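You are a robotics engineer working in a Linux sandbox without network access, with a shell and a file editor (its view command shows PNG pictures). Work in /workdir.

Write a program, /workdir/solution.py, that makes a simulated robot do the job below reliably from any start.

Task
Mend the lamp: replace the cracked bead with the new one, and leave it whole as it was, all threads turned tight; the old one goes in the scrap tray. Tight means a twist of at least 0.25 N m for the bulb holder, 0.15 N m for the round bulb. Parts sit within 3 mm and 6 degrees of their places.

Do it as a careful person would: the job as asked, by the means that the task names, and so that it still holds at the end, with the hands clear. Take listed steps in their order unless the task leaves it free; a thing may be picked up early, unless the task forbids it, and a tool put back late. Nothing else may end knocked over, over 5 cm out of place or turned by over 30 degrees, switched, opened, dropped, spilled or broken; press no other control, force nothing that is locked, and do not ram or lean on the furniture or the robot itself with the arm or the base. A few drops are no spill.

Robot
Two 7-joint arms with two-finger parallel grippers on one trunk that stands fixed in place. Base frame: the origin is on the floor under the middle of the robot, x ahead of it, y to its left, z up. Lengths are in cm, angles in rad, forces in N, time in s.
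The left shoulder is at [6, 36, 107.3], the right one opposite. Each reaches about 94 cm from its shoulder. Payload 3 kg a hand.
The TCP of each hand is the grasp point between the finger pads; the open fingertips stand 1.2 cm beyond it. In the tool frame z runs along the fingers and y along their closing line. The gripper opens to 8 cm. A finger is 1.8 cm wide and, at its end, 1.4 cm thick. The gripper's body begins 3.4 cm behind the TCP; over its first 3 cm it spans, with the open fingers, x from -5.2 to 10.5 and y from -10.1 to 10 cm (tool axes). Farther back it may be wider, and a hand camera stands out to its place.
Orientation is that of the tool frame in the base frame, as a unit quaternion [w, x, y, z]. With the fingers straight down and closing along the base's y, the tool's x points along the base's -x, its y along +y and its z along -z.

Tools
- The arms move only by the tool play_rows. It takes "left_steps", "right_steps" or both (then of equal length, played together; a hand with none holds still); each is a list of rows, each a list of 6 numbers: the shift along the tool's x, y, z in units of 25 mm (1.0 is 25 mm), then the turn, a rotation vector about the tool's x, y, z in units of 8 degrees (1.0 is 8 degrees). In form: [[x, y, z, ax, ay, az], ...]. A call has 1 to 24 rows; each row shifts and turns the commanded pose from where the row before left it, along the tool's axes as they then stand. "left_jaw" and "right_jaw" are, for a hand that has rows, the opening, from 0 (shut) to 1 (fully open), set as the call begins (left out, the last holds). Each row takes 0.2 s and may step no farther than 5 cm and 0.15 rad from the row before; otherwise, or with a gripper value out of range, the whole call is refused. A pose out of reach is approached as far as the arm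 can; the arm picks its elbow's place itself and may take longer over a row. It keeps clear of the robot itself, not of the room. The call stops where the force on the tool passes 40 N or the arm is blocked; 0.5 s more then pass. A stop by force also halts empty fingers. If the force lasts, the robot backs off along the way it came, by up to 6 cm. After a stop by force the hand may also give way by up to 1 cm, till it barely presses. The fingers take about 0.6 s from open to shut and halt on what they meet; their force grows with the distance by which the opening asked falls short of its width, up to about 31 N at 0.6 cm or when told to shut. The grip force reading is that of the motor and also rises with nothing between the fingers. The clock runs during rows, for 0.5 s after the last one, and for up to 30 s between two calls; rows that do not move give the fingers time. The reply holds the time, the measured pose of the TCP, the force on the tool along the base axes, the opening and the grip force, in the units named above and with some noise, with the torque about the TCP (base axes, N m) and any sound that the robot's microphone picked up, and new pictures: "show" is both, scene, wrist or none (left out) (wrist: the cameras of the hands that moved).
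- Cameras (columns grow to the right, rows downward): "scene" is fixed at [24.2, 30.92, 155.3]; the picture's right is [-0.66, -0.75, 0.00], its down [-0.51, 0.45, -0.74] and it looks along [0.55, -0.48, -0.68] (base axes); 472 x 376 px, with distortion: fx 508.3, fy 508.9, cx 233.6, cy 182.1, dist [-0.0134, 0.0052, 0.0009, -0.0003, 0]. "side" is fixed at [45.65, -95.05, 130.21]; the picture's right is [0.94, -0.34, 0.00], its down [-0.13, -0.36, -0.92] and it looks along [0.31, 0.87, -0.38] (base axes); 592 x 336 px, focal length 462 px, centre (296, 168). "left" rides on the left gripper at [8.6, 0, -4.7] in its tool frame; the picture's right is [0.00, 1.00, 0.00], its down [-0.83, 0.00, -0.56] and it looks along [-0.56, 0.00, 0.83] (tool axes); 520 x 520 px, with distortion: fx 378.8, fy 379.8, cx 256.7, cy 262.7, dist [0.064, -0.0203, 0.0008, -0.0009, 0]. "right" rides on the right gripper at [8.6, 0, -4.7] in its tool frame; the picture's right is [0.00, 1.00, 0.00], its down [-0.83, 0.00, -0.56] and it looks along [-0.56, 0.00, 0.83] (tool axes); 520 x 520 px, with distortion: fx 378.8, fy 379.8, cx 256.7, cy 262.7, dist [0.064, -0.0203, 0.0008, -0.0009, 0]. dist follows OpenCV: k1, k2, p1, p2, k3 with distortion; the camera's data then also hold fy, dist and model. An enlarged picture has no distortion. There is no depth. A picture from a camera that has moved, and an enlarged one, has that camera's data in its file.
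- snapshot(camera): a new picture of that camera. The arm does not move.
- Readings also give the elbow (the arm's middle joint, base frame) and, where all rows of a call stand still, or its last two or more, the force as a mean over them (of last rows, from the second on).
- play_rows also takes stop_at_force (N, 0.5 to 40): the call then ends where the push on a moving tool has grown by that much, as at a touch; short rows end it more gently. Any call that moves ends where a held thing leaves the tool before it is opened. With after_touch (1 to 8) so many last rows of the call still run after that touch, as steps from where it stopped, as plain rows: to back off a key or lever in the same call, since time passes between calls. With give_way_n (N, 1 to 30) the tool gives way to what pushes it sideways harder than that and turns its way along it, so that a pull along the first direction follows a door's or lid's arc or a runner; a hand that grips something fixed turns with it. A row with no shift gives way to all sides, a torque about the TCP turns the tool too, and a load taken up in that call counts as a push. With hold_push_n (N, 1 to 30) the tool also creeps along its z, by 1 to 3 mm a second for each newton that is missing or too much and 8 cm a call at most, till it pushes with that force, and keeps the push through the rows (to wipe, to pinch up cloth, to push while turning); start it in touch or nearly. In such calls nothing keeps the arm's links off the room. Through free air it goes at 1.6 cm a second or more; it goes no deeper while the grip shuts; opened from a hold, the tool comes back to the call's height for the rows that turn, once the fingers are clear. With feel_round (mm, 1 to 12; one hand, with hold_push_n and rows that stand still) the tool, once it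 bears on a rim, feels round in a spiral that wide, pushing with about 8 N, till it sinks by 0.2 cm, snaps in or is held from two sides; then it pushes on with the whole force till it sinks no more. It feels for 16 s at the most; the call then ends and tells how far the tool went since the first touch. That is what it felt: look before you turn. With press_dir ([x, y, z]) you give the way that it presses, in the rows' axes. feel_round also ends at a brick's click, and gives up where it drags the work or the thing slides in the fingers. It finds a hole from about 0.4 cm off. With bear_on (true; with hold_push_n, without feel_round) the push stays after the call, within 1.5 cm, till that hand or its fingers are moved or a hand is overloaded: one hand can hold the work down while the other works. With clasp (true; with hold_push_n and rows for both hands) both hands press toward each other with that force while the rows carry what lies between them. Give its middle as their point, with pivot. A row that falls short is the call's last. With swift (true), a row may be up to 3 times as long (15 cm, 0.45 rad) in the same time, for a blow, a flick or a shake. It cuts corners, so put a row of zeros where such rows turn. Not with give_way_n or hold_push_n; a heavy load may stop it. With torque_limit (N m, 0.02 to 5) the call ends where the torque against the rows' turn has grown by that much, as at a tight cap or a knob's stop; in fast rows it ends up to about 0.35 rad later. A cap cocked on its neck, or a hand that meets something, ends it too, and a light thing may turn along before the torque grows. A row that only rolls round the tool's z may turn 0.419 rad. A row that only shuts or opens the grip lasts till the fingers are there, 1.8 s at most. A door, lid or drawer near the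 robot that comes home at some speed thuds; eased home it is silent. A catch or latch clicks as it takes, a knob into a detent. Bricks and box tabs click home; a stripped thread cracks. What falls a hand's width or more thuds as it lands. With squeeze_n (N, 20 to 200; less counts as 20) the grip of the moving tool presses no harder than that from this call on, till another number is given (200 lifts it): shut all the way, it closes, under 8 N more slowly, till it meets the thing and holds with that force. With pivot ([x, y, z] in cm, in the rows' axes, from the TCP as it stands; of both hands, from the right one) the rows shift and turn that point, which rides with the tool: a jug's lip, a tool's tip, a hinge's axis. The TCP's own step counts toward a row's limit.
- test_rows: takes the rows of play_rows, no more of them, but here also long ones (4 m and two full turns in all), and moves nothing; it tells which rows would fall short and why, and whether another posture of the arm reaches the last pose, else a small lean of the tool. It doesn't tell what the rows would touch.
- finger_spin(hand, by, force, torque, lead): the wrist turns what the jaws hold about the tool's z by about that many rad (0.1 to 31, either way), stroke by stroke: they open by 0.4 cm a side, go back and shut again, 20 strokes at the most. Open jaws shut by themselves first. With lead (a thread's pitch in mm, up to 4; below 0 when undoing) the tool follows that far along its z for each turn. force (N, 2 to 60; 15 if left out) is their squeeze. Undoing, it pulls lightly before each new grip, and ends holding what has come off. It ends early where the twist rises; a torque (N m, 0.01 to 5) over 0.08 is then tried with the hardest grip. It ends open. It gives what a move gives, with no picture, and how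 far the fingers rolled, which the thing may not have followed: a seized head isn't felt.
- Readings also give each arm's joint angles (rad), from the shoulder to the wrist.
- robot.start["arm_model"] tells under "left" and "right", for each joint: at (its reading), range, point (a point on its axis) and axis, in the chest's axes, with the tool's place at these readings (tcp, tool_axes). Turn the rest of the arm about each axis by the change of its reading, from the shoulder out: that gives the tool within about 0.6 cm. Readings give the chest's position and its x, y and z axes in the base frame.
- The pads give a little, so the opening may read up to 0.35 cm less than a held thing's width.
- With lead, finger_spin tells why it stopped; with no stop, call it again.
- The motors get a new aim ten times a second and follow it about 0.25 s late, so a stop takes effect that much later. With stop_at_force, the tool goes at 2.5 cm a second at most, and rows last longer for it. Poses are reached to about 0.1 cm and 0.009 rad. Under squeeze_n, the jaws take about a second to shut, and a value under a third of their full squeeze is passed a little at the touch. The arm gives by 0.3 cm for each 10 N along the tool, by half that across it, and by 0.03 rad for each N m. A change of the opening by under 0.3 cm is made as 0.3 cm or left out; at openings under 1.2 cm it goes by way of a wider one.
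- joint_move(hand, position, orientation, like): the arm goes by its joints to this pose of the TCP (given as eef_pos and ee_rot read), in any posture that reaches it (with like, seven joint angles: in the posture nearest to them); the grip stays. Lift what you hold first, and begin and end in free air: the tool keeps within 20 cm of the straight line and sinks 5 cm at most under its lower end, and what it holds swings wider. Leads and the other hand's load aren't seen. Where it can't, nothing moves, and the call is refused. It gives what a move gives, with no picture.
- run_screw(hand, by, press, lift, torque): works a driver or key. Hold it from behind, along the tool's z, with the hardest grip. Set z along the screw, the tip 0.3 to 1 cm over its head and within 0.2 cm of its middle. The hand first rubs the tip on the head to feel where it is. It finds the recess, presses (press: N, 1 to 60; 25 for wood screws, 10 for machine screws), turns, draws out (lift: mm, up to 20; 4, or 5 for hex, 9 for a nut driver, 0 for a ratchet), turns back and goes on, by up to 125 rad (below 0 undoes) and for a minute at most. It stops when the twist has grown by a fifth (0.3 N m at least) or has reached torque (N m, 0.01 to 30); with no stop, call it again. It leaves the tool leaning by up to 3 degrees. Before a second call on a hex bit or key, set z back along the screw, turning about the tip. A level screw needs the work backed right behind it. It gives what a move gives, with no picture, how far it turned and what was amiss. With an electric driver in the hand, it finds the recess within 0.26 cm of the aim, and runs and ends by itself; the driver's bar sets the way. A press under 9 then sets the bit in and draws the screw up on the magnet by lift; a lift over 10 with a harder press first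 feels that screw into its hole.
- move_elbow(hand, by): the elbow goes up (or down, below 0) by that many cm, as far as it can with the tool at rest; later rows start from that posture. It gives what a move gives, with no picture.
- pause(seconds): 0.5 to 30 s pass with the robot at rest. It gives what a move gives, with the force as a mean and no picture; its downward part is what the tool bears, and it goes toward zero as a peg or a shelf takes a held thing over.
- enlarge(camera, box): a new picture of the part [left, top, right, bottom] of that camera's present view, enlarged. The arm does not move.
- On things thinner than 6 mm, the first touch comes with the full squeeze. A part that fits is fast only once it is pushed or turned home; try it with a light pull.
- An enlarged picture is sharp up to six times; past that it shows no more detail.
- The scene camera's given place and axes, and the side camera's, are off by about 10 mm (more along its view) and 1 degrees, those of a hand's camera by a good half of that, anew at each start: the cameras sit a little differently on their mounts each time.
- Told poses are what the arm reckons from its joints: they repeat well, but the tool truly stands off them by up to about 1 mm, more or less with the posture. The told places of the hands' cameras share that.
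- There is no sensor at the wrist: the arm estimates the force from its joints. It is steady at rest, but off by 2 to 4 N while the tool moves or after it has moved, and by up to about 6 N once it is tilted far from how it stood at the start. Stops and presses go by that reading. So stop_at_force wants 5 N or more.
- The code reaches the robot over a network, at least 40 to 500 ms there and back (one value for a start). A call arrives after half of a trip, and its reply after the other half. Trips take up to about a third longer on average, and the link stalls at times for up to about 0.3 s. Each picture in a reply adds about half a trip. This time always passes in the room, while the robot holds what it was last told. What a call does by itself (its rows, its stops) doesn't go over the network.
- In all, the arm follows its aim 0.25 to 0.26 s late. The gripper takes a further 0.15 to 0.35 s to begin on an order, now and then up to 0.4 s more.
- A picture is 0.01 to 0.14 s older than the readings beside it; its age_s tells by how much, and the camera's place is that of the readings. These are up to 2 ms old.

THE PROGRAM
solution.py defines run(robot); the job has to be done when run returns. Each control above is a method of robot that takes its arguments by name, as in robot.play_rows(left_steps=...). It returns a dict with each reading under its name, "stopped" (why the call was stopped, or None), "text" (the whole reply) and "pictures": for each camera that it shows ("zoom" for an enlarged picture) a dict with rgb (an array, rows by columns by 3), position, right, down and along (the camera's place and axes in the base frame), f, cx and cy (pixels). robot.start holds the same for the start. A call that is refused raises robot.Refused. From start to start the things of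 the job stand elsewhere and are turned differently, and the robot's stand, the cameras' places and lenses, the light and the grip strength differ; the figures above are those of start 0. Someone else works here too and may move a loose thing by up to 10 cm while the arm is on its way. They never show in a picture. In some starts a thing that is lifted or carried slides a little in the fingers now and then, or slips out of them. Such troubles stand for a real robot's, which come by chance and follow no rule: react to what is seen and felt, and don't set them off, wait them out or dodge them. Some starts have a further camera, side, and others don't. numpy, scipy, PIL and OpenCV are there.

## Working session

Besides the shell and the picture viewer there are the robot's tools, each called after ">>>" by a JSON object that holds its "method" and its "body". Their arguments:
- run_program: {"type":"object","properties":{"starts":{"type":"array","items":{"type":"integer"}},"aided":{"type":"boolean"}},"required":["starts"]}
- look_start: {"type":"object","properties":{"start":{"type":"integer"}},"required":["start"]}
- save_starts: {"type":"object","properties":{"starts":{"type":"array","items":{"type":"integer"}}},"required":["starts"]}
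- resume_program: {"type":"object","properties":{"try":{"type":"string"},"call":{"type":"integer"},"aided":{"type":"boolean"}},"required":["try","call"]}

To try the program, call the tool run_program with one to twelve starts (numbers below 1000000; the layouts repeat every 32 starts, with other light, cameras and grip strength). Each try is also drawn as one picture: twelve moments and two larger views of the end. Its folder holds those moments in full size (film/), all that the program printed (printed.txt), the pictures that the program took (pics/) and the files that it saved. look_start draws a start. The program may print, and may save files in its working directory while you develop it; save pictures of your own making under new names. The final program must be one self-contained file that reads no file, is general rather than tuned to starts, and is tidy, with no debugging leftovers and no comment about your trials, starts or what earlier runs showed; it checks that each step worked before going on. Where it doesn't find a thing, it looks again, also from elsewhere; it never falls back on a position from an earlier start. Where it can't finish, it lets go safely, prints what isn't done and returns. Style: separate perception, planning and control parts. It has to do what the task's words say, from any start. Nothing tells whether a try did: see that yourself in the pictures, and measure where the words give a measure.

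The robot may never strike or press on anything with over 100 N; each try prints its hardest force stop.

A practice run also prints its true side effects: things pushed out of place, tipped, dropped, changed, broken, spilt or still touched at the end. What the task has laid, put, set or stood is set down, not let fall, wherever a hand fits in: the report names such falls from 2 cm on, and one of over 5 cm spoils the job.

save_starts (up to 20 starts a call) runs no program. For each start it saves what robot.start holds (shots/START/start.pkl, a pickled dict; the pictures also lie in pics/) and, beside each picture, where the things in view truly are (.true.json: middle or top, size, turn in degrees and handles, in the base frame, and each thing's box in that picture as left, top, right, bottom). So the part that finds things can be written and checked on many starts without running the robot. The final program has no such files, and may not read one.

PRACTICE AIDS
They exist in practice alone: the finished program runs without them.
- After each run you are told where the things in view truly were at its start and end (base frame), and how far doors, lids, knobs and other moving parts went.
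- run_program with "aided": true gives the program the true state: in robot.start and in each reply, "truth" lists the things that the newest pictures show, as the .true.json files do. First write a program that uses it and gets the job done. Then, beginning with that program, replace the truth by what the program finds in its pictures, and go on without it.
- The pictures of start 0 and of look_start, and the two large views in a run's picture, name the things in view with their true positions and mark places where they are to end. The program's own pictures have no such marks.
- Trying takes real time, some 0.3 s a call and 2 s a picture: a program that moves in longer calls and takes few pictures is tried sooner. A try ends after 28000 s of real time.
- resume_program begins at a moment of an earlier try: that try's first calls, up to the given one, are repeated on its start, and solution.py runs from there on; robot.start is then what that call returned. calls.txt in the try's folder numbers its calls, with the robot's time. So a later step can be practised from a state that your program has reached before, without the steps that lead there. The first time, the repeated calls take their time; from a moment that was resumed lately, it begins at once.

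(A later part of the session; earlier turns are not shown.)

```bash
cd /workdir && ls && cat dev/build.sh && cat src/00_head.py && cat src/20_planning.py
```

```text
dev
montage.py
pics
runs
shots
solution.py
src
start0
tools_summary.py
view
#!/bin/bash
cd /workdir
case $1 in
 aid) cat src/00_head.py src/20_planning.py src/30_control.py dev/aid_eyes.py src/40_job.py dev/hooks.py > solution.py;;
 dev) cat src/00_head.py src/10_perception.py src/20_planning.py src/30_control.py src/40_job.py dev/hooks.py dev/hooks2.py $2 > solution.py;;
 final) cat src/00_head.py src/10_perception.py src/20_planning.py src/30_control.py src/40_job.py > solution.py;;
esac
python -c "import ast;ast.parse(open('solution.py').read())" && wc -l solution.py
"""Mend the bead lamp.

The right hand unscrews the lamp's top (holder, shade and bulb in one piece) and sets it aside
with the collar and the ring, swaps the cracked bead for the new one, builds the lamp up again
and turns it tight. The left hand helps where a bead or the tray is beyond the right one's reach.

Lengths are in cm, in the base frame unless said otherwise. A tool pose is the 6-vector
(x, y, z, lean x, lean y, spin): the hand points down, is spun about the vertical and then leant
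by a level rotation vector.
"""
from dataclasses import dataclass, field

import cv2
import numpy as np
from scipy import ndimage
from scipy.optimize import least_squares
from scipy.spatial.transform import Rotation


# ======================================================================================
# The lamp, and shared geometry
# ======================================================================================

@dataclass(frozen=True)
class Part:
    """A round part. Heights count from its underside."""
    name: str
    height: float
    radius: float
    width: float = 0.0      # between the fingers
    grip: float = 0.0       # height of the TCP when it is taken from above


NEW_BEAD = Part('new bead', 3.4, 2.3, 4.6, 3.15)
OLD_BEAD = Part('cracked bead', 3.4, 2.3, 4.6, 3.3)
RING = Part('ring', 1.0, 1.4, 2.8, 1.4)
COLLAR = Part('collar', 1.2, 1.2, 2.4, 1.4)
TOP = Part('lamp top', 8.8, 4.6, 4.5, 6.6)
BASE = Part('lamp base', 13.1, 6.3)
TRAY = Part('scrap tray', 2.2, 5.6)

BASE_SEAT = 6.6             # where the bead sits on the base
TRAY_FLOOR = 0.4
PITCH = 0.1                 # of the holder's thread
UP = np.array([0.0, 0.0, 1.0])
FINGERS_DOWN = np.diag([-1.0, 1.0, -1.0])


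class Trouble(Exception):
    """A step did not work, and the job can't go on."""


class Slipped(Exception):
    """The part is no longer held as it was taken."""


def unit(v):
    return v / np.linalg.norm(v, axis=-1, keepdims=True)


def axes_of(pose):
    """The tool's axes, as columns, at one pose or many."""
    pose = np.asarray(pose, float)
    lean = Rotation.from_rotvec(pose[..., 3:6] * [1, 1, 0])
    spin = Rotation.from_rotvec(pose[..., 3:6] * UP)
    return (lean * spin).as_matrix() @ FINGERS_DOWN


def pose_of(position, axes, spin_near=0.0):
    """The pose with these axes whose spin is nearest to the given one."""
    hinge = np.cross(-UP, axes[:, 2])
    sine = np.linalg.norm(hinge)
    lean = hinge * np.arctan2(sine, -axes[2, 2]) / max(sine, 1e-12)
    level = Rotation.from_rotvec(-lean).as_matrix() @ axes @ FINGERS_DOWN
    spin = np.arctan2(level[1, 0], level[0, 0])
    spin += 2 * np.pi * round((spin_near - spin) / (2 * np.pi))
    return np.r_[position, lean[:2], spin]


def shifted(pose, by):
    """The pose (or poses), moved by a vector."""
    pose = np.array(pose, float)
    pose[..., :3] += by
    return pose


def at_height(pose, z):
    pose = np.array(pose, float)
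    pose[..., 2] = z
    return pose


def backed_off(pose, distance):
    """The pose, drawn back along the fingers."""
    return shifted(pose, -distance * axes_of(pose)[..., 2])


@dataclass
class Scene:
    """What is known of the table and of the things on it."""
    table: float = 0.0
    front: float = 0.0                                  # x of the table's near edge
    left: float = 0.0                                   # y of its left edge
    clutter: object = None
    places: dict = field(default_factory=dict)          # part: middle of its underside
    stack: list = field(default_factory=list)           # loose parts on the rod, lowest first

    def seat(self, part=None):
        """Where this part sits on the rod, or where the next one will."""
        below = self.stack[:self.stack.index(part)] if part in self.stack else self.stack
        return self.places[BASE] + UP * (BASE_SEAT + sum(p.height for p in below))

    def place(self, part):
        return self.seat(part) if part in self.stack else self.places[part]

    def lamp_top(self):
        return max(self.table + BASE.height, self.seat()[2])


# ======================================================================================
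# Planning
# ======================================================================================

APPROACH = 5.0              # the hand looks and lines up this far short of a grip
STRETCHED = 0.467           # the elbow's angle when the arm is straight
AMPLE = 2.5                 # clearance beyond which more is no better
LEAST = 0.6                 # clearance under which a move is not made

# Balls (x, y, z, radius in the tool frame) that fill the hand, its camera and the last link.
HAND = np.array([(0, y, -5.6, 2.2) for y in range(-8, 9, 2)]
                + [(0, y, -9.4, 3.2) for y in (-7, -3.5, 0, 3.5, 7)]
                + [(-3.4, 0, -6.5, 1.8), (9, 0, -5.5, 2.1), (6, 0, -8, 1.4)]
                + [(0, 0, z, 4.6) for z in (-13, -16.5, -20.7, -24.5)])


def finger_balls(opening):
    y = opening / 2
    one = [(x, y + out, 1.2, 0) for x in (-0.9, 0.9) for out in (0, 1.4)]
    one += [(0, y + 1.0, -0.6, 1.1), (0, y + 1.3, -2.3, 1.3)]
    return np.vstack([one, np.array(one) * [1, -1, 1, 1]])


class Kinematics:
    """Foretells an arm's posture along many paths at once."""

    def __init__(self, readings, side):
        model = readings['arm_model'][side]
        chest = np.array(readings['chest axes']).T
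        self.rest = np.array(model['at'])
        self.limits = np.array(model['range'])
        self.points = np.array(model['point']) @ chest.T + readings['chest position']
        self.axes = unit(np.array(model['axis']) @ chest.T)
        self.tcp = chest @ model['tcp'] + readings['chest position']
        self.tool = chest @ np.array(model['tool_axes']).T
        self.shoulder = self.points[0]
        self.outward = np.sign(self.shoulder[1])
        self.to_elbow = np.sign(self.axes[4] @ (self.points[3] - self.points[4]))
        self.to_inside = -self.outward * np.sign(self.axes[5, 1])

    def forward(self, joints):
        """TCP, tool axes, and each joint's point and axis, for rows of joint angles."""
        turn = np.tile(np.eye(3), (len(joints), 1, 1))
        offset = np.zeros((len(joints), 3))
        points, axes = [], []
        for point, axis, angle in zip(self.points, self.axes, (joints - self.rest).T):
            points.append(turn @ point + offset)
            axes.append(turn @ axis)
            turn = turn @ Rotation.from_rotvec(np.outer(angle, axis)).as_matrix()
            offset = points[-1] - turn @ point
        return turn @ self.tcp + offset, turn @ self.tool, np.stack(points, 1), np.stack(axes, 1)

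    def follow(self, joints, poses):
        """The joint angles that reach the poses with the least motion, and the cm that remain."""
        wanted = axes_of(poses)
        for _ in range(3):
            tcp, tool, points, axes = self.forward(joints)
            error = np.c_[(poses[:, :3] - tcp) / 100, np.cross(tool, wanted, axis=1).sum(2) / 2]
            columns = np.concatenate([np.cross(axes, tcp[:, None] - points) / 100, axes], 2)
            gram = columns.transpose(0, 2, 1) @ columns + 2e-5 * np.eye(6)
            step = (columns @ np.linalg.solve(gram, error[..., None]))[..., 0]
            joints = joints + np.clip(step, -0.3, 0.3)
        return joints, 100 * np.linalg.norm(error[:, :3], axis=1)

    def balls(self, joints, fingers):
        """Centres and radii of balls that fill the fingers, the hand and the forearm."""
        tcp, tool, points, axes = self.forward(joints)
        local = np.vstack([fingers, HAND, (0, 6 * self.outward, -12.8, 3.2)])
        centres = tcp[:, None] + local[:, :3] @ tool.transpose(0, 2, 1)
        wrist, back, inward = points[:, 5], self.to_elbow * axes[:, 4], self.to_inside * axes[:, 5]
        arm = [((wrist + tcp - 20.7 * tool[..., 2]) / 2, 5.5), (wrist, 5.5), (wrist + 5 * inward, 5.5)]
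        arm += [(wrist + k * back + 8.5 * inward, 4.6) for k in (0, 6, 12, 18)]
        arm += [(wrist + k * back, 6.0) for k in (22, 28, 34, 40)]
        return (np.concatenate([centres, np.stack([c for c, _ in arm], 1)], 1),
                np.r_[local[:, 3], [r for _, r in arm]])


class Planner:
    """Chooses poses and places so that the arms reach them and touch nothing on the way."""

    def __init__(self, scene):
        self.scene = scene

    def travel_height(self, held=None):
        return self.scene.lamp_top() + max(6.0, held.grip + 2.8 if held else 0.0)

    def route(self, start, goal, held=None):
        """Up, across, and down to just short of the goal (or goals)."""
        near = backed_off(goal, APPROACH)
        height = np.maximum(self.travel_height(held), near[..., 2])
        return [at_height(start, max(start[2], self.travel_height(held))), at_height(near, height), near]

    def columns(self, without):
        """The known things as upright cylinders: x, y, radius, top."""
        scene, found = self.scene, []
        for part, (x, y, z) in scene.places.items():
            if part in without or part in scene.stack:
                continue
            if part is BASE:
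                found += [(x, y, BASE.radius, z + 2.2), (x, y, 2.3, z + BASE_SEAT + 3.4), (x, y, 1.4, z + BASE.height)]
                if TOP in scene.stack:
                    found += self.top_columns(*scene.seat(TOP))
            elif part is TOP:
                found += self.top_columns(x, y, z)
            else:
                found.append((x, y, part.radius, z + part.height))
        return np.array(found).reshape(-1, 4)

    @staticmethod
    def top_columns(x, y, z):
        return [(x, y, TOP.radius, z + 4.1), (x, y, TOP.width / 2, z + TOP.height)]

    def distance(self, points, without=()):
        """From points to the nearest thing on or beside the table."""
        scene = self.scene
        x, y, z = np.moveaxis(points, -1, 0)
        nearest = scene.clutter.distance(points)
        for cx, cy, radius, top in self.columns(without):
            aside = np.maximum(np.hypot(x - cx, y - cy) - radius, 0)
            nearest = np.minimum(nearest, np.hypot(aside, np.maximum(z - top, 0)))
        # A drying rack stands against the table's left edge and leans out over its front part.
        rack_front = scene.front + 28 - (z - scene.table) / 3
        return np.minimum(nearest, np.hypot(np.maximum(rack_front - x, 0), np.maximum(scene.left + 2 - y, 0)))

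    def margins(self, arm, goals, opening, held=None, without=()):
        """For each goal, the least clearance or spare reach on the way there."""
        model, fingers = arm.model, finger_balls(opening)
        corners = [np.broadcast_to(p, goals.shape) for p in [arm.pose, *self.route(arm.pose, goals, held), goals]]
        joints = np.tile(arm.joints, (len(goals), 1))
        margin = np.full(len(goals), AMPLE)
        for leg, steps in enumerate((3, 14, 4, 3)):
            for share in np.arange(1, steps + 1) / steps:
                joints, short = model.follow(joints, corners[leg] + share * (corners[leg + 1] - corners[leg]))
                if leg == 0:
                    continue
                centres, radii = model.balls(joints, fingers)
                above = centres[..., 2] - radii - self.scene.table
                to_limit = np.minimum(joints - model.limits[:, 0], model.limits[:, 1] - joints).min(1)
                margin = np.min([margin,
                                 (self.distance(centres, without) - radii).min(1),
                                 above[:, len(fingers):].min(1) + 0.7,
                                 above[:, :len(fingers)].min(1) * 15,
                                 (joints[:, 3] - STRETCHED - 0.15) * 9,
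                                 (to_limit - 0.08) * 12,
                                 (0.3 - short) * 12], axis=0)
        return margin

    def best(self, arm, goals, opening, held=None, without=(), cost=0.0):
        """The best of the goals and its margin; plain poses are preferred."""
        margin = self.margins(arm, goals, opening, held, without)
        effort = 0.06 * np.abs(goals[:, 5] - arm.pose[5]) + 0.08 * np.abs(goals[:, 5] - arm.heading(goals))
        effort += 0.6 * np.hypot(goals[:, 3], goals[:, 4])
        choice = np.argmax(margin - effort - cost)
        return goals[choice], margin[choice]

    @staticmethod
    def spins(arm, point, step):
        """All spins about the one that has the hand's camera toward the shoulder."""
        return arm.heading(point) + arm.model.outward * np.arange(-3.4, 1.9, step)

    def upright(self, arm, point):
        """Poses with the fingers straight down and the TCP at the point."""
        return np.array([[*point, 0, 0, spin] for spin in self.spins(arm, point, 0.2)])

    def leaning(self, arm, point, beyond):
        """Poses that lean away from the shoulder, with the point so far beyond the TCP."""
        tilt, way, spin = (g.ravel() for g in np.meshgrid(
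            np.radians(np.arange(8, 57, 6)), arm.heading(point) + np.radians(np.arange(-48, 49, 12)),
            self.spins(arm, point, 0.26)))
        poses = np.c_[np.tile(point, (len(tilt), 1)), tilt * np.sin(way), -tilt * np.cos(way), spin]
        return shifted(poses, -beyond * axes_of(poses)[..., 2])

    def free_spots(self, part, arms):
        """Free places on the table that these arms reach easily, the handiest first."""
        scene = self.scene
        lamp = scene.places[BASE]
        x, y = (g.ravel() for g in np.meshgrid(np.arange(scene.front + 6, scene.front + 34, 1.5),
                                               np.arange(lamp[1] - 36, scene.left - 6, 1.5)))
        spots = np.c_[x, y, np.full(len(x), scene.table)]
        room = self.distance(spots + UP, (part,)) - part.radius
        headroom = self.distance(spots + UP * (part.grip + 4.5), (part,))
        reach = np.max([np.linalg.norm((spots - arm.model.shoulder)[:, :2], axis=1) for arm in arms], axis=0)
        cost = (0.12 * np.linalg.norm(spots - lamp, axis=1) + 0.5 * np.maximum(5 - room, 0)
                + 0.5 * np.maximum(11 - headroom, 0) + 0.3 * np.maximum(scene.front + 11 - x, 0)
                + 0.3 * np.maximum(y - scene.left + 13, 0) + 0.3 * np.maximum(reach - 70, 0))
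        if len(arms) == 1:
            cost += 0.25 * np.maximum(y - lamp[1] + 13, 0)
        usable = (room > 2.5) & (reach < 78)
        return spots[usable][np.argsort(cost[usable])]
```

```bash
cd /workdir && cat src/30_control.py && cat src/40_job.py
```

```text
# ======================================================================================
# Control
# ======================================================================================

MAX_ROWS = 24


class Arm:
    """One arm: its readings, the pose it was last told, and its basic moves."""

    def __init__(self, robot, side):
        self.robot, self.side = robot, side
        self.model = Kinematics(robot.start, side)
        self.read(robot.start)
        self.aim = self.pose.copy()
        self.held = None

    def heading(self, point):
        way = np.asarray(point)[..., :2] - self.model.shoulder[:2]
        return np.arctan2(way[..., 1], way[..., 0])

    def read(self, reply):
        def reading(name):
            return np.array(reply[f'{self.side}_{name}'], float)

        self.joints, self.width = reading('joint angles'), float(reading('width'))
        self.force = reading('mean force' if f'{self.side}_mean force' in reply else 'wrist_force')
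        self.twist = reading('moment')[2]
        position, axes = reading('eef_pos'), Rotation.from_quat(np.roll(reading('ee_rot'), -1)).as_matrix()
        self.pose = pose_of(position, axes, self.heading(position) + self.model.outward * self.joints[6])

    def play(self, poses, opening=None, **options):
        """Go through the poses, one to a row. Returns why the call was stopped, if it was."""
        rows, last = [], self.aim
        for pose in poses:
            axes = axes_of(last)
            turn = Rotation.from_matrix(axes.T @ axes_of(pose)).as_rotvec()
            rows.append(np.round(np.r_[axes.T @ (pose - last)[:3] / 2.5, turn / np.radians(8)], 6).tolist())
            last = pose
        if opening is not None:
            options[f'{self.side}_jaw'] = float(np.clip(opening / 8, 0, 1))
        reply = self.robot.play_rows(**{f'{self.side}_steps': rows}, **options)
        self.read(reply)
        self.aim = np.array(self.pose if reply['stopped'] else last)
        if self.held and self.width < self.held.width - 0.9:
            raise Slipped(f'the {self.held.name} slipped out of the fingers')
        return reply['stopped']

    def move(self, *corners, opening=None):
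        """Through free air, easing in and out at each corner."""
        calls, last = [[]], self.aim
        for corner in corners:
            change = corner - last
            rows = max(np.linalg.norm(change[:3]) / 2.8, (np.hypot(*change[3:5]) + abs(change[5])) / 0.09)
            pieces = int(rows // (MAX_ROWS - 1)) + 1
            share = np.arange(1, int(rows / pieces) + 2) / (int(rows / pieces) + 1)
            for piece in range(pieces):
                if len(calls[-1]) + len(share) > MAX_ROWS:
                    calls.append([])
                calls[-1] += list(last + np.outer(piece + share ** 2 * (3 - 2 * share), change) / pieces)
            last = corner
        for poses in calls:
            stopped = self.play(poses, opening)
            if stopped:
                raise Trouble(f'the {self.side} arm was stopped on its way: {stopped}')
        if np.linalg.norm((self.pose - self.aim)[:3]) > 0.25:
            self.aim = self.pose.copy()

    def settle(self, goal, within=0.1):
        """Move to the goal and take out what error is left."""
        self.move(goal)
        for _ in range(2):
            error = (goal - self.pose)[:3]
            if np.linalg.norm(error) > within:
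                self.play([shifted(self.aim, error)] * 2)

    def feel_toward(self, goal, step, force=6.0):
        """Go straight to the goal in short steps. True if something was met before it."""
        count = int(np.linalg.norm((goal - self.aim)[:3]) / step) + 1
        poses = list(np.linspace(self.aim, goal, count + 1)[1:])
        for first in range(0, count, MAX_ROWS):
            if self.play(poses[first:first + MAX_ROWS], stop_at_force=force):
                return True
        return False

    def nudge(self, by):
        self.play([shifted(self.aim, by)] * 3)

    def set_opening(self, opening):
        self.play([self.aim], opening)

    def roll(self, angle, rise=0.0, **options):
        """Spin about the fingers' axis, anticlockwise seen from above."""
        goal = self.aim + [0, 0, rise, 0, 0, angle]
        return self.play(np.linspace(self.aim, goal, int(abs(angle) / 0.38) + 2)[1:], **options)

    def press(self, force, unloaded):
        """Bear down with this force, and with none sideways."""
        for _ in range(8):
            load = self.force - unloaded
            if abs(load[2] - force) < 0.15 * force + 1:
                return
            self.nudge([load[0] / 120, load[1] / 120, np.clip((load[2] - force) / 22, -0.4, 0.4)])


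STROKE = np.radians(190)
TIGHT = 0.48                # N m on the holder: about twice what is asked, for the reading is rough


class Job:
    """The steps of the repair."""

    def __init__(self, robot):
        self.right, self.left = Arm(robot, 'right'), Arm(robot, 'left')
        self.scene = Scene()
        self.eyes = Eyes(robot, self.scene)
        self.planner = Planner(self.scene)
        self.thread = 0.0       # how far the holder turned and was still on its thread
        self.carried = None     # the held part's underside, in the tool frame

    # ---- moving about

    def rest(self, arm):
        """Draw the hand up and back, off the table."""
        x, y, z = arm.model.shoulder
        home = np.array([x + 30, 0.7 * y if arm is self.left else 1.2 * y, z + 8, 0, 0, 0])
        height = max(arm.pose[2], self.planner.travel_height(arm.held) if self.scene.places else 0)
        arm.move(at_height(arm.aim, height), at_height(home, height), home)

    def travel(self, arm, goal, opening=None):
        """To just short of the goal."""
        arm.move(*self.planner.route(arm.aim, goal, arm.held), opening=opening)

    def choose(self, arm, point, beyond, opening, without, may_lean=False):
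        """The best pose that has the point so far beyond the TCP, and its margin."""
        planner = self.planner
        found = planner.best(arm, planner.upright(arm, point + UP * beyond), opening, arm.held, without)
        if may_lean and found[1] < 0.8 * AMPLE:
            leaning = planner.best(arm, planner.leaning(arm, point, beyond), opening, arm.held, without)
            found = max(found, leaning, key=lambda f: f[1])
        return found

    # ---- taking

    def plan_grip(self, arm, part):
        place = self.scene.place(part)
        if part in self.scene.stack:
            return self.choose(arm, place, part.grip, part.width + 1.6, (part, BASE))
        middle = place + UP * part.height / 2
        return self.choose(arm, middle, part.grip - part.height / 2, part.width + 1.4, (part,), part is NEW_BEAD)

    def reach_for(self, arm, part):
        """Bring the open fingers round the part."""
        for _ in range(4):
            planned = self.scene.place(part)
            goal, margin = self.plan_grip(arm, part)
            if margin < LEAST:
                raise Trouble(f'there is no room to take the {part.name}')
            self.travel(arm, goal, opening=part.width + 1.6)
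            self.eyes.locate(arm, BASE if part in self.scene.stack else part)
            error = self.scene.place(part) - planned
            if np.linalg.norm(error) > 1.0:
                continue
            goal = shifted(goal, error)
            arm.move(backed_off(goal, APPROACH))
            if not arm.feel_toward(goal, 0.45, 8):
                arm.settle(goal)
                return
            arm.move(backed_off(goal, APPROACH))
        raise Trouble(f'the fingers did not get round the {part.name}')

    def shut_on(self, arm, part):
        arm.set_opening(0)
        if abs(arm.width + 0.2 - part.width) > 0.45:
            raise Trouble(f'the fingers missed the {part.name}')

    def take(self, arm, part):
        scene = self.scene
        self.reach_for(arm, part)
        self.carried = axes_of(arm.pose).T @ (scene.place(part) - arm.pose[:3])
        if part is TOP and part in scene.stack:
            self.unscrew(arm)
        else:
            self.shut_on(arm, part)
        arm.held = part
        if part in scene.stack:
            scene.stack.remove(part)
            if arm.feel_toward(at_height(arm.aim, scene.lamp_top() + part.grip + 1.0), 0.4, 8):
                raise Trouble(f'the {part.name} sticks on the rod')
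        else:
            del scene.places[part]
            arm.move(shifted(arm.aim, 1.5 * UP))
        self.check_hold(arm)

    def check_hold(self, arm):
        self.carried = self.eyes.in_hand(arm, arm.held, self.carried)

    # ---- putting

    def tcp_for(self, pose, place):
        """The pose, moved so that the held part's underside is at the place."""
        pose = np.array(pose)
        pose[..., :3] = place - axes_of(pose) @ self.carried
        return pose

    def lower(self, arm, goal):
        """Lower the held part till it bears, at about the goal."""
        if arm.pose[2] > goal[2] + 1.0:
            arm.feel_toward(shifted(goal, 0.8 * UP), 0.4, 8)
        for _ in range(3):
            touched = arm.feel_toward(shifted(goal, -0.9 * UP), 0.1, 5)
            if not touched or arm.pose[2] < goal[2] + 0.3:
                break
        return arm.pose[2] - goal[2]

    def let_go(self, arm):
        part, arm.held = arm.held, None
        arm.set_opening(part.width + 1.4)
        arm.move(backed_off(arm.aim, APPROACH))

    def set_aside(self, arm, users):
        """Stand the held part on a free spot that the given arms reach."""
        part, planner = arm.held, self.planner
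        choices = []
        for spot in planner.free_spots(part, users)[:40:4]:
            turn = planner.spins(arm, spot, 0.2) - arm.aim[5]
            lean = Rotation.from_rotvec(np.outer(turn, UP)).apply([*arm.aim[3:5], 0])
            poses = np.c_[np.zeros((len(turn), 3)), lean[:, :2], arm.aim[5] + turn]
            choices.append((*planner.best(arm, self.tcp_for(poses, spot), part.width + 1.4, part), spot))
            if choices[-1][1] > 0.8 * AMPLE:
                break
        goal, margin, spot = max(choices, key=lambda c: c[1], default=(None, 0, None))
        if margin < LEAST:
            raise Trouble(f'there is no room to set the {part.name} down')
        self.travel(arm, goal)
        self.check_hold(arm)
        if self.lower(arm, self.tcp_for(goal, spot)) > 0.6:
            raise Trouble(f'something lies where the {part.name} was to stand')
        self.scene.places[part] = spot
        self.let_go(arm)
        self.eyes.locate(arm, part)

    def plan_discard(self, arm):
        """A pose that has the cracked bead on the tray's floor, a little toward the arm."""
        tray = self.scene.places[TRAY]
        toward = unit((arm.model.shoulder - tray) * [1, 1, 0])
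        far = np.linalg.norm((tray - arm.model.shoulder)[:2]) > 82
        middle = tray + far * 1.0 * toward + UP * (TRAY_FLOOR + OLD_BEAD.radius)
        return self.choose(arm, middle, OLD_BEAD.grip - OLD_BEAD.height / 2, OLD_BEAD.width + 1.0, (TRAY, OLD_BEAD), True)

    def discard(self, arm):
        for _ in range(4):
            planned = self.scene.places[TRAY]
            goal, margin = self.plan_discard(arm)
            if margin < LEAST:
                raise Trouble('the scrap tray is out of reach')
            self.travel(arm, goal)
            self.check_hold(arm)
            self.eyes.locate(arm, TRAY)
            error = self.scene.places[TRAY] - planned
            if np.linalg.norm(error) < 1.0:
                break
        goal = shifted(goal, error)
        arm.move(backed_off(goal, APPROACH), shifted(goal, 2.5 * UP))
        self.lower(arm, shifted(goal, -0.3 * UP))
        self.let_go(arm)

    def put_on_rod(self, arm):
        scene, part = self.scene, arm.held
        goal, margin = self.choose(arm, scene.seat(), part.grip, part.width + 1.4, (BASE,))
        if margin < LEAST:
            raise Trouble('there is no room over the lamp')
        arm.move(*self.planner.route(arm.aim, shifted(goal, 5 * UP), part)[:2])
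        self.eyes.locate(arm, BASE)
        self.check_hold(arm)
        tip = scene.places[BASE] + UP * BASE.height
        arm.settle(self.tcp_for(goal, tip + 0.8 * UP))
        if part is TOP:
            arm.feel_toward(self.tcp_for(arm.aim, scene.seat()), 0.1, 5)
        elif arm.feel_toward(shifted(arm.aim, -1.8 * UP), 0.1, 5):
            arm.play([arm.aim] * 3, hold_push_n=6, feel_round=5)
            if arm.pose[2] > self.tcp_for(goal, tip)[2] - 0.5:
                raise Trouble(f'the {part.name} did not find the rod')
        if part is TOP:
            self.screw_on(arm)
        elif self.lower(arm, at_height(arm.aim, self.tcp_for(goal, scene.seat())[2])) > 0.6:
            raise Trouble(f'the {part.name} did not go down to its seat')
        scene.stack.append(part)
        self.let_go(arm)

    # ---- the thread

    def regrip(self, arm, spin, height):
        """Open, turn the hand to this spin and take the bulb again."""
        arm.held = None
        arm.set_opening(TOP.width + 1.2)
        arm.roll(spin - arm.aim[5])
        goal = np.array([*self.scene.places[BASE][:2], height, 0, 0, spin])
        arm.settle(goal)
        unloaded = arm.force
        self.shut_on(arm, TOP)
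        return unloaded

    def on_thread(self, arm, height):
        """Pull lightly: does the top stay down?"""
        before = arm.pose[2]
        arm.nudge(UP * (before + 0.45 - arm.aim[2]))
        return arm.pose[2] - before < 0.22

    def unscrew(self, arm):
        start = arm.heading(arm.pose) - 0.85
        height = self.scene.seat(TOP)[2] + TOP.grip
        self.thread = 0.0
        for _ in range(16):
            unloaded = self.regrip(arm, start, height + self.thread * PITCH / (2 * np.pi))
            arm.press(6, unloaded)
            arm.roll(STROKE, STROKE * PITCH / (2 * np.pi))
            if not self.on_thread(arm, height):
                return
            arm.nudge(-0.4 * UP)
            self.thread += STROKE
        raise Trouble('the bulb holder does not come off')

    def screw_on(self, arm):
        start = arm.heading(arm.pose) - 0.85 + STROKE
        height, turned = arm.pose[2], 0.0
        while turned < self.thread - 0.5:
            unloaded = self.regrip(arm, start, height - turned * PITCH / (2 * np.pi))
            arm.press(6, unloaded)
            angle = min(STROKE, self.thread - 0.4 - turned)
            arm.roll(-angle, -angle * PITCH / (2 * np.pi))
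            turned += angle
            arm.nudge(UP * (arm.pose[2] - arm.aim[2]))
        for _ in range(5):
            unloaded = self.regrip(arm, start, height - turned * PITCH / (2 * np.pi))
            arm.press(22, unloaded)
            twists = [arm.twist]
            for _ in range(16):
                arm.roll(np.radians(-12))
                turned += np.radians(12)
                twists.append(arm.twist)
                if twists[-1] - np.median(twists[:max(1, len(twists) - 3)][-5:]) > TIGHT:
                    arm.nudge(UP * (arm.pose[2] - arm.aim[2]))
                    arm.held = TOP
                    return
            arm.nudge(UP * (arm.pose[2] - arm.aim[2]))
        raise Trouble('the bulb holder does not get tight')

    # ---- the whole job

    def run(self):
        right, left, scene = self.right, self.left, self.scene
        self.rest(left)
        self.eyes.survey(right)
        scene.stack = [OLD_BEAD, RING, COLLAR, TOP]
        for part in (TOP, COLLAR, RING):
            self.take(right, part)
            self.set_aside(right, [right])
        self.take(right, OLD_BEAD)
        margin = self.plan_discard(right)[1]
        if margin > 0.6 * AMPLE or margin >= self.plan_discard(left)[1]:
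            self.discard(right)
        else:
            self.set_aside(right, [right, left])
            self.rest(right)
            self.take(left, OLD_BEAD)
            self.discard(left)
            self.rest(left)
        goal, margin = self.plan_grip(right, NEW_BEAD)
        if margin < 0.6 * AMPLE and margin < self.plan_grip(left, NEW_BEAD)[1]:
            self.rest(right)
            self.take(left, NEW_BEAD)
            self.set_aside(left, [right, left])
            self.rest(left)
        elif np.hypot(*goal[3:5]) > 0.01:
            self.take(right, NEW_BEAD)
            self.set_aside(right, [right])
        for part in (NEW_BEAD, RING, COLLAR, TOP):
            self.take(right, part)
            self.put_on_rod(right)
        self.rest(right)


def run(robot):
    job = Job(robot)
    try:
        job.run()
    except (Trouble, Slipped) as trouble:
        print('Not done:', trouble)
```

```bash
cd /workdir && cat dev/aid_eyes.py && cat dev/hooks.py && cat montage.py && cat dev/layouts.py
```

```text
TRUE_NAME={NEW_BEAD:'new bead',OLD_BEAD:'cracked bead',RING:'brass ring',COLLAR:'black collar',TOP:'bulb holder',BASE:'orange bead',TRAY:'scrap'}
class FakeClutter:
    def __init__(s,st): s.st=st
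    def distance(s,P):
        x,y,z=np.moveaxis(P,-1,0); st=s.st
        d=np.hypot(np.maximum(st[0]+11.5-x,0),np.maximum(z-101,0))
        d=np.minimum(d,np.hypot(np.maximum(np.hypot(x-st[0],y-st[1])-2.2,0),np.maximum(z-77,0)))
        return np.minimum(d,np.hypot(np.hypot(np.maximum(st[0]-4-x,0),np.maximum(y-(st[1]-13),0)),np.maximum(z-84,0)))
class Eyes:
    def __init__(s,robot,scene): s.robot,s.scene=robot,scene
    def snap(s,arm,label):
        DEV.label=label; return s.robot.snapshot(camera=arm.side)
    def true(s,part):
        t=DEV.truth.get(TRUE_NAME[part])
        if part is TRAY: return np.array([*t['top'][:2],74.])
        if part is BASE: return np.array([*t['centre'][:2],74.])
        return np.array(t['centre'])-UP*t['size'][2]/2
    def survey(s,arm):
        sc=s.scene; sc.table=74
        arm.move(np.array([52,-24,118,0,0,0.])); s.snap(arm,'overview')
        L=s.true(BASE)
        arm.move(np.array([L[0]-14,L[1]-2,112,0,0,0.])); s.snap(arm,'overview')
        h=arm.heading(L)
        for dx,dy,z,lx,ly,sp in [(-3,0,106,0,0,0),(0,0,100,0,0,-1.2),(0,0,101,0,0,0.4),(0,0,100,0,0,1.7),(0,0,102,0,0,3.0),(-4,-3,103,0,-.4,3.0),(-5,0,100,0,-0.45,0)]:
            arm.move(np.array([L[0]+dx,L[1]+dy,z,lx,ly,h+sp])); s.snap(arm,'calib')
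        st=np.array(DEV.truth['bulb stand']['centre']); sc.front,sc.left=st[0]-28,st[1]+35; sc.clutter=FakeClutter(st)
        for p in(BASE,NEW_BEAD,TRAY): sc.places[p]=s.true(p)
    def locate(s,arm,part):
        s.snap(arm,'locate '+part.name); s.scene.places[part]=s.true(part)
    def in_hand(s,arm,part,expected):
        s.snap(arm,'held '+part.name)
        t=DEV.truth[TRUE_NAME[part]]
        now=axes_of(arm.pose).T@(s.true(part)-arm.pose[:3])
        log('   IN HAND',part.name,now,'expected',expected,'tilt',t['tilt'])
        return now if np.linalg.norm(now-expected)>0.25 else expected
import builtins as _b, json as _json, functools as _ft, traceback as _tb, time as _time
np.set_printoptions(precision=2,suppress=True,linewidth=200)
_LOG=open('log.txt','w'); _IDX=open('index.jsonl','w')
def log(*a): _b.print(*a,file=_LOG,flush=True)
class DEV:
    truth={}; label=''; n=0; t=0; last={}; moved={}
def _fmt(a):
    if isinstance(a,Part): return a.name
    if isinstance(a,Arm): return a.side
    if isinstance(a,np.ndarray): return str(a) if a.size<10 else f'<{a.shape}>'
    if isinstance(a,(float,np.floating)): return '%.2f'%a
    if isinstance(a,(list,tuple)): return '('+', '.join(_fmt(x) for x in a[:8])+')'
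    return str(a)[:60]
def _truth(o):
    rings=[t for t in o.get('truth',[]) if t['name']=='brass ring' and not(abs(t['centre'][2]-80.1)<0.15 and 'orange bead' in DEV.truth and np.hypot(*(np.array(t['centre'])-DEV.truth['orange bead']['centre'])[:2])<1)]
    for t in o.get('truth',[]):
        if t['name']=='brass ring' and (t not in rings or 'orange bead' not in DEV.truth): continue
        old=DEV.truth.get(t['name']); DEV.truth[t['name']]=t
class Spy:
    def __init__(s,r): s.r=r; s.start=r.start; s.Refused=r.Refused; _truth(r.start); _truth(r.start); DEV.last=r.start
    def __getattr__(s,name):
        f=getattr(s.r,name)
        def g(**k):
            o=f(**k); DEV.n+=1; _truth(o)
            if 'right_eef_pos' in o:
                DEV.last=o; DEV.t=o['time']; h='left' if 'left_steps' in k or k.get('hand')=='left' else 'right'
                ex=[l for l in o['text'].split('\n') if not l.startswith(('left','right','chest','time'))]
                now={t['name']:t for t in o.get('truth',[])}
                hb=''
                if 'bulb holder' in now and 'marble lamp foot' in now and now['bulb holder']['centre'][2]<89 and now['bulb holder']['centre'][2]>87 and 92<o['right_eef_pos'][2]<94.5:
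                    hb=' foot %d hold %d z%.1f'%(now['marble lamp foot']['yaw'],(now['bulb holder']['yaw']-now['marble lamp foot']['yaw']+180)%360-180,now['bulb holder']['foot_top_z'][0])
                log(f"      [{DEV.n}] {DEV.t:.1f} {h[0]} n{len(k.get(h+'_steps',[]))}",' '.join(f'{a}={_fmt(b)}' for a,b in k.items() if 'steps' not in a),np.array(o[h+'_eef_pos']),'F',np.array(o.get(h+'_mean force',o[h+'_wrist_force'])).round(1),'M',o[h+'_moment'][2],'w',o[h+'_width'],'q4 %.2f q7 %.2f'%(o[h+'_joint angles'][3],o[h+'_joint angles'][6])+hb,*(e[:110] for e in ex))
            for cam,p in (o.get('pictures') or {}).items():
                _IDX.write(_json.dumps(dict(n=DEV.n,label=DEV.label,cam=cam,truth=DEV.truth,read={a:b for a,b in DEV.last.items() if a.startswith(('left','right'))}))+'\n'); _IDX.flush()
            return o
        return g
def _trace(cls,*names):
    for n in names:
        if not hasattr(cls,n): continue
        def wrap(f,n=n):
            @_ft.wraps(f)
            def g(self,*a,**k):
                log(f'> {n}',*map(_fmt,a)); t=_time.process_time()
                try: r=f(self,*a,**k)
                except Exception as e: log(f'! {n}',type(e).__name__,e); raise
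                if r is not None: log(f'< {n}',_fmt(r),'cpu %.1f'%(_time.process_time()-t))
                return r
            return g
        setattr(cls,n,wrap(getattr(cls,n)))
_trace(Job,*[n for n in vars(Job) if not n.startswith('_') and n not in('tcp_for','run','check_hold') and callable(vars(Job)[n]) and not isinstance(vars(Job)[n],staticmethod)])
_run=run
def run(robot):
    try: _run(Spy(robot))
    except Exception: log(_tb.format_exc()); _b.print(_tb.format_exc()[-600:])
import sys,cv2,numpy as np
def montage(files,out,cols,size=None,labels=None):
    ims=[cv2.imread(f) if isinstance(f,str) else f for f in files]
    if size: ims=[cv2.resize(i,size,interpolation=cv2.INTER_AREA) for i in ims]
    h=max(i.shape[0] for i in ims);w=max(i.shape[1] for i in ims)
    rows=(len(ims)+cols-1)//cols
    M=np.zeros((rows*h,cols*w,3),np.uint8)
    for k,i in enumerate(ims):
        r,c=divmod(k,cols);M[r*h:r*h+i.shape[0],c*w:c*w+i.shape[1]]=i
        if labels: cv2.putText(M,str(labels[k]),(c*w+4,r*h+18),0,0.55,(0,255,255),2)
    cv2.imwrite(out,M)
import json,glob,numpy as np
def things(s):
    th={}
    for f in glob.glob(f'/workdir/shots/{s}/pics/*.true.json'):
        for t in json.load(open(f))['things']: th.setdefault(t['name'],t)
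    return th
def xy(t): return np.array(t.get('centre',t.get('top')))[:2]
if __name__=='__main__':
  names=set()
  for s in range(32):
    t=things(s); names|=set(t)
    d=lambda n,y:np.hypot(xy(t[n])[0]-6,xy(t[n])[1]-y)
    g=lambda n: '(%.0f,%.0f)'%tuple(xy(t[n])) if n in t else '-'
    print(s,'stand',g('bulb stand'),'lamp',g('round bulb'),'R%.0f L%.0f'%(d('round bulb',-36),d('round bulb',36)),'bead',g('new bead'),'R%.0f L%.0f'%(d('new bead',-36),d('new bead',36)),'tray',g('scrap'),'R%.0f L%.0f'%(d('scrap',-36),d('scrap',36)),'towel',g('drying tea towel'),'card',g('lamp leaflet'))
  print(names)
```

```bash
cd /workdir && dev/build.sh aid
```

```text
788 solution.py
```

>>> {"method": "run_program", "body": {"starts": [0], "aided": true}}

```text
start 0: the program ran to its end; ended at 165 s after 92 calls; force stops 1, the hardest at 48 N; side effects: bl bulb is still touched; picture: runs/018_start0/film.png
truly, at the start (base frame, cm): marble lamp foot middle [70.8, -19.7, 80.5], turned -109.0 degrees; orange bead middle [70.6, -19.6, 77.9], turned -109.0 degrees; brass ring middle [70.6, -19.6, 80.1], turned -109.0 degrees; new bead middle [71.9, 0.8, 75.7], turned 101.0 degrees; brass ring middle [70.6, -19.6, 84.5], turned -109.0 degrees; black collar middle [70.6, -19.6, 85.6], turned -109.0 degrees; green enamel shade middle [70.6, -19.6, 89.1], turned -109.0 degrees; bulb holder middle [70.6, -19.6, 87.9], turned -109.0 degrees; round bulb middle [70.6, -19.6, 91.5], turned -109.0 degrees; cracked bead middle [70.6, -19.6, 82.3], turned -109.0 degrees; scrap top [86.3, -7.6, 74.4], turned -60.0 degrees
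truly, at the end (base frame, cm): marble lamp foot middle [70.5, -36.2, 80.6], turned 96.0 degrees; orange bead middle [70.6, -36.2, 77.9], turned 96.0 degrees; brass ring middle [70.6, -36.2, 80.1], turned 96.0 degrees; new bead middle [71.9, 0.8, 75.7], turned 101.0 degrees; brass ring middle [70.7, -36.2, 84.5], turned 96.0 degrees; black collar middle [70.7, -36.1, 85.6], turned 93.0 degrees; green enamel shade middle [70.7, -36.1, 89.5], turned -32.0 degrees; bulb holder middle [70.7, -36.1, 88.3], turned -15.0 degrees; round bulb middle [70.8, -36.1, 91.9], turned -15.0 degrees; cracked bead middle [70.6, -36.2, 82.3], turned 96.0 degrees; scrap top [86.3, -7.6, 74.4], turned -60.0 degrees; silver valve middle [85.2, -49.7, 79.1], turned -90.0 degrees; bulb stand middle [85.0, -28.0, 75.0], turned -90.0 degrees; orange valve middle [92.4, -46.4, 79.1], turned -90.0 degrees; silver valve middle [85.2, -56.3, 79.1], turned -90.0 degrees; valve block middle [88.8, -53.0, 74.8], turned -90.0 degrees
Not done: the right arm was stopped on its way: stopped in row 20 (right hand): the force on the tool passed its limit at 48 N (the readings are from after the stop); the commanded pose is now the measured one
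```

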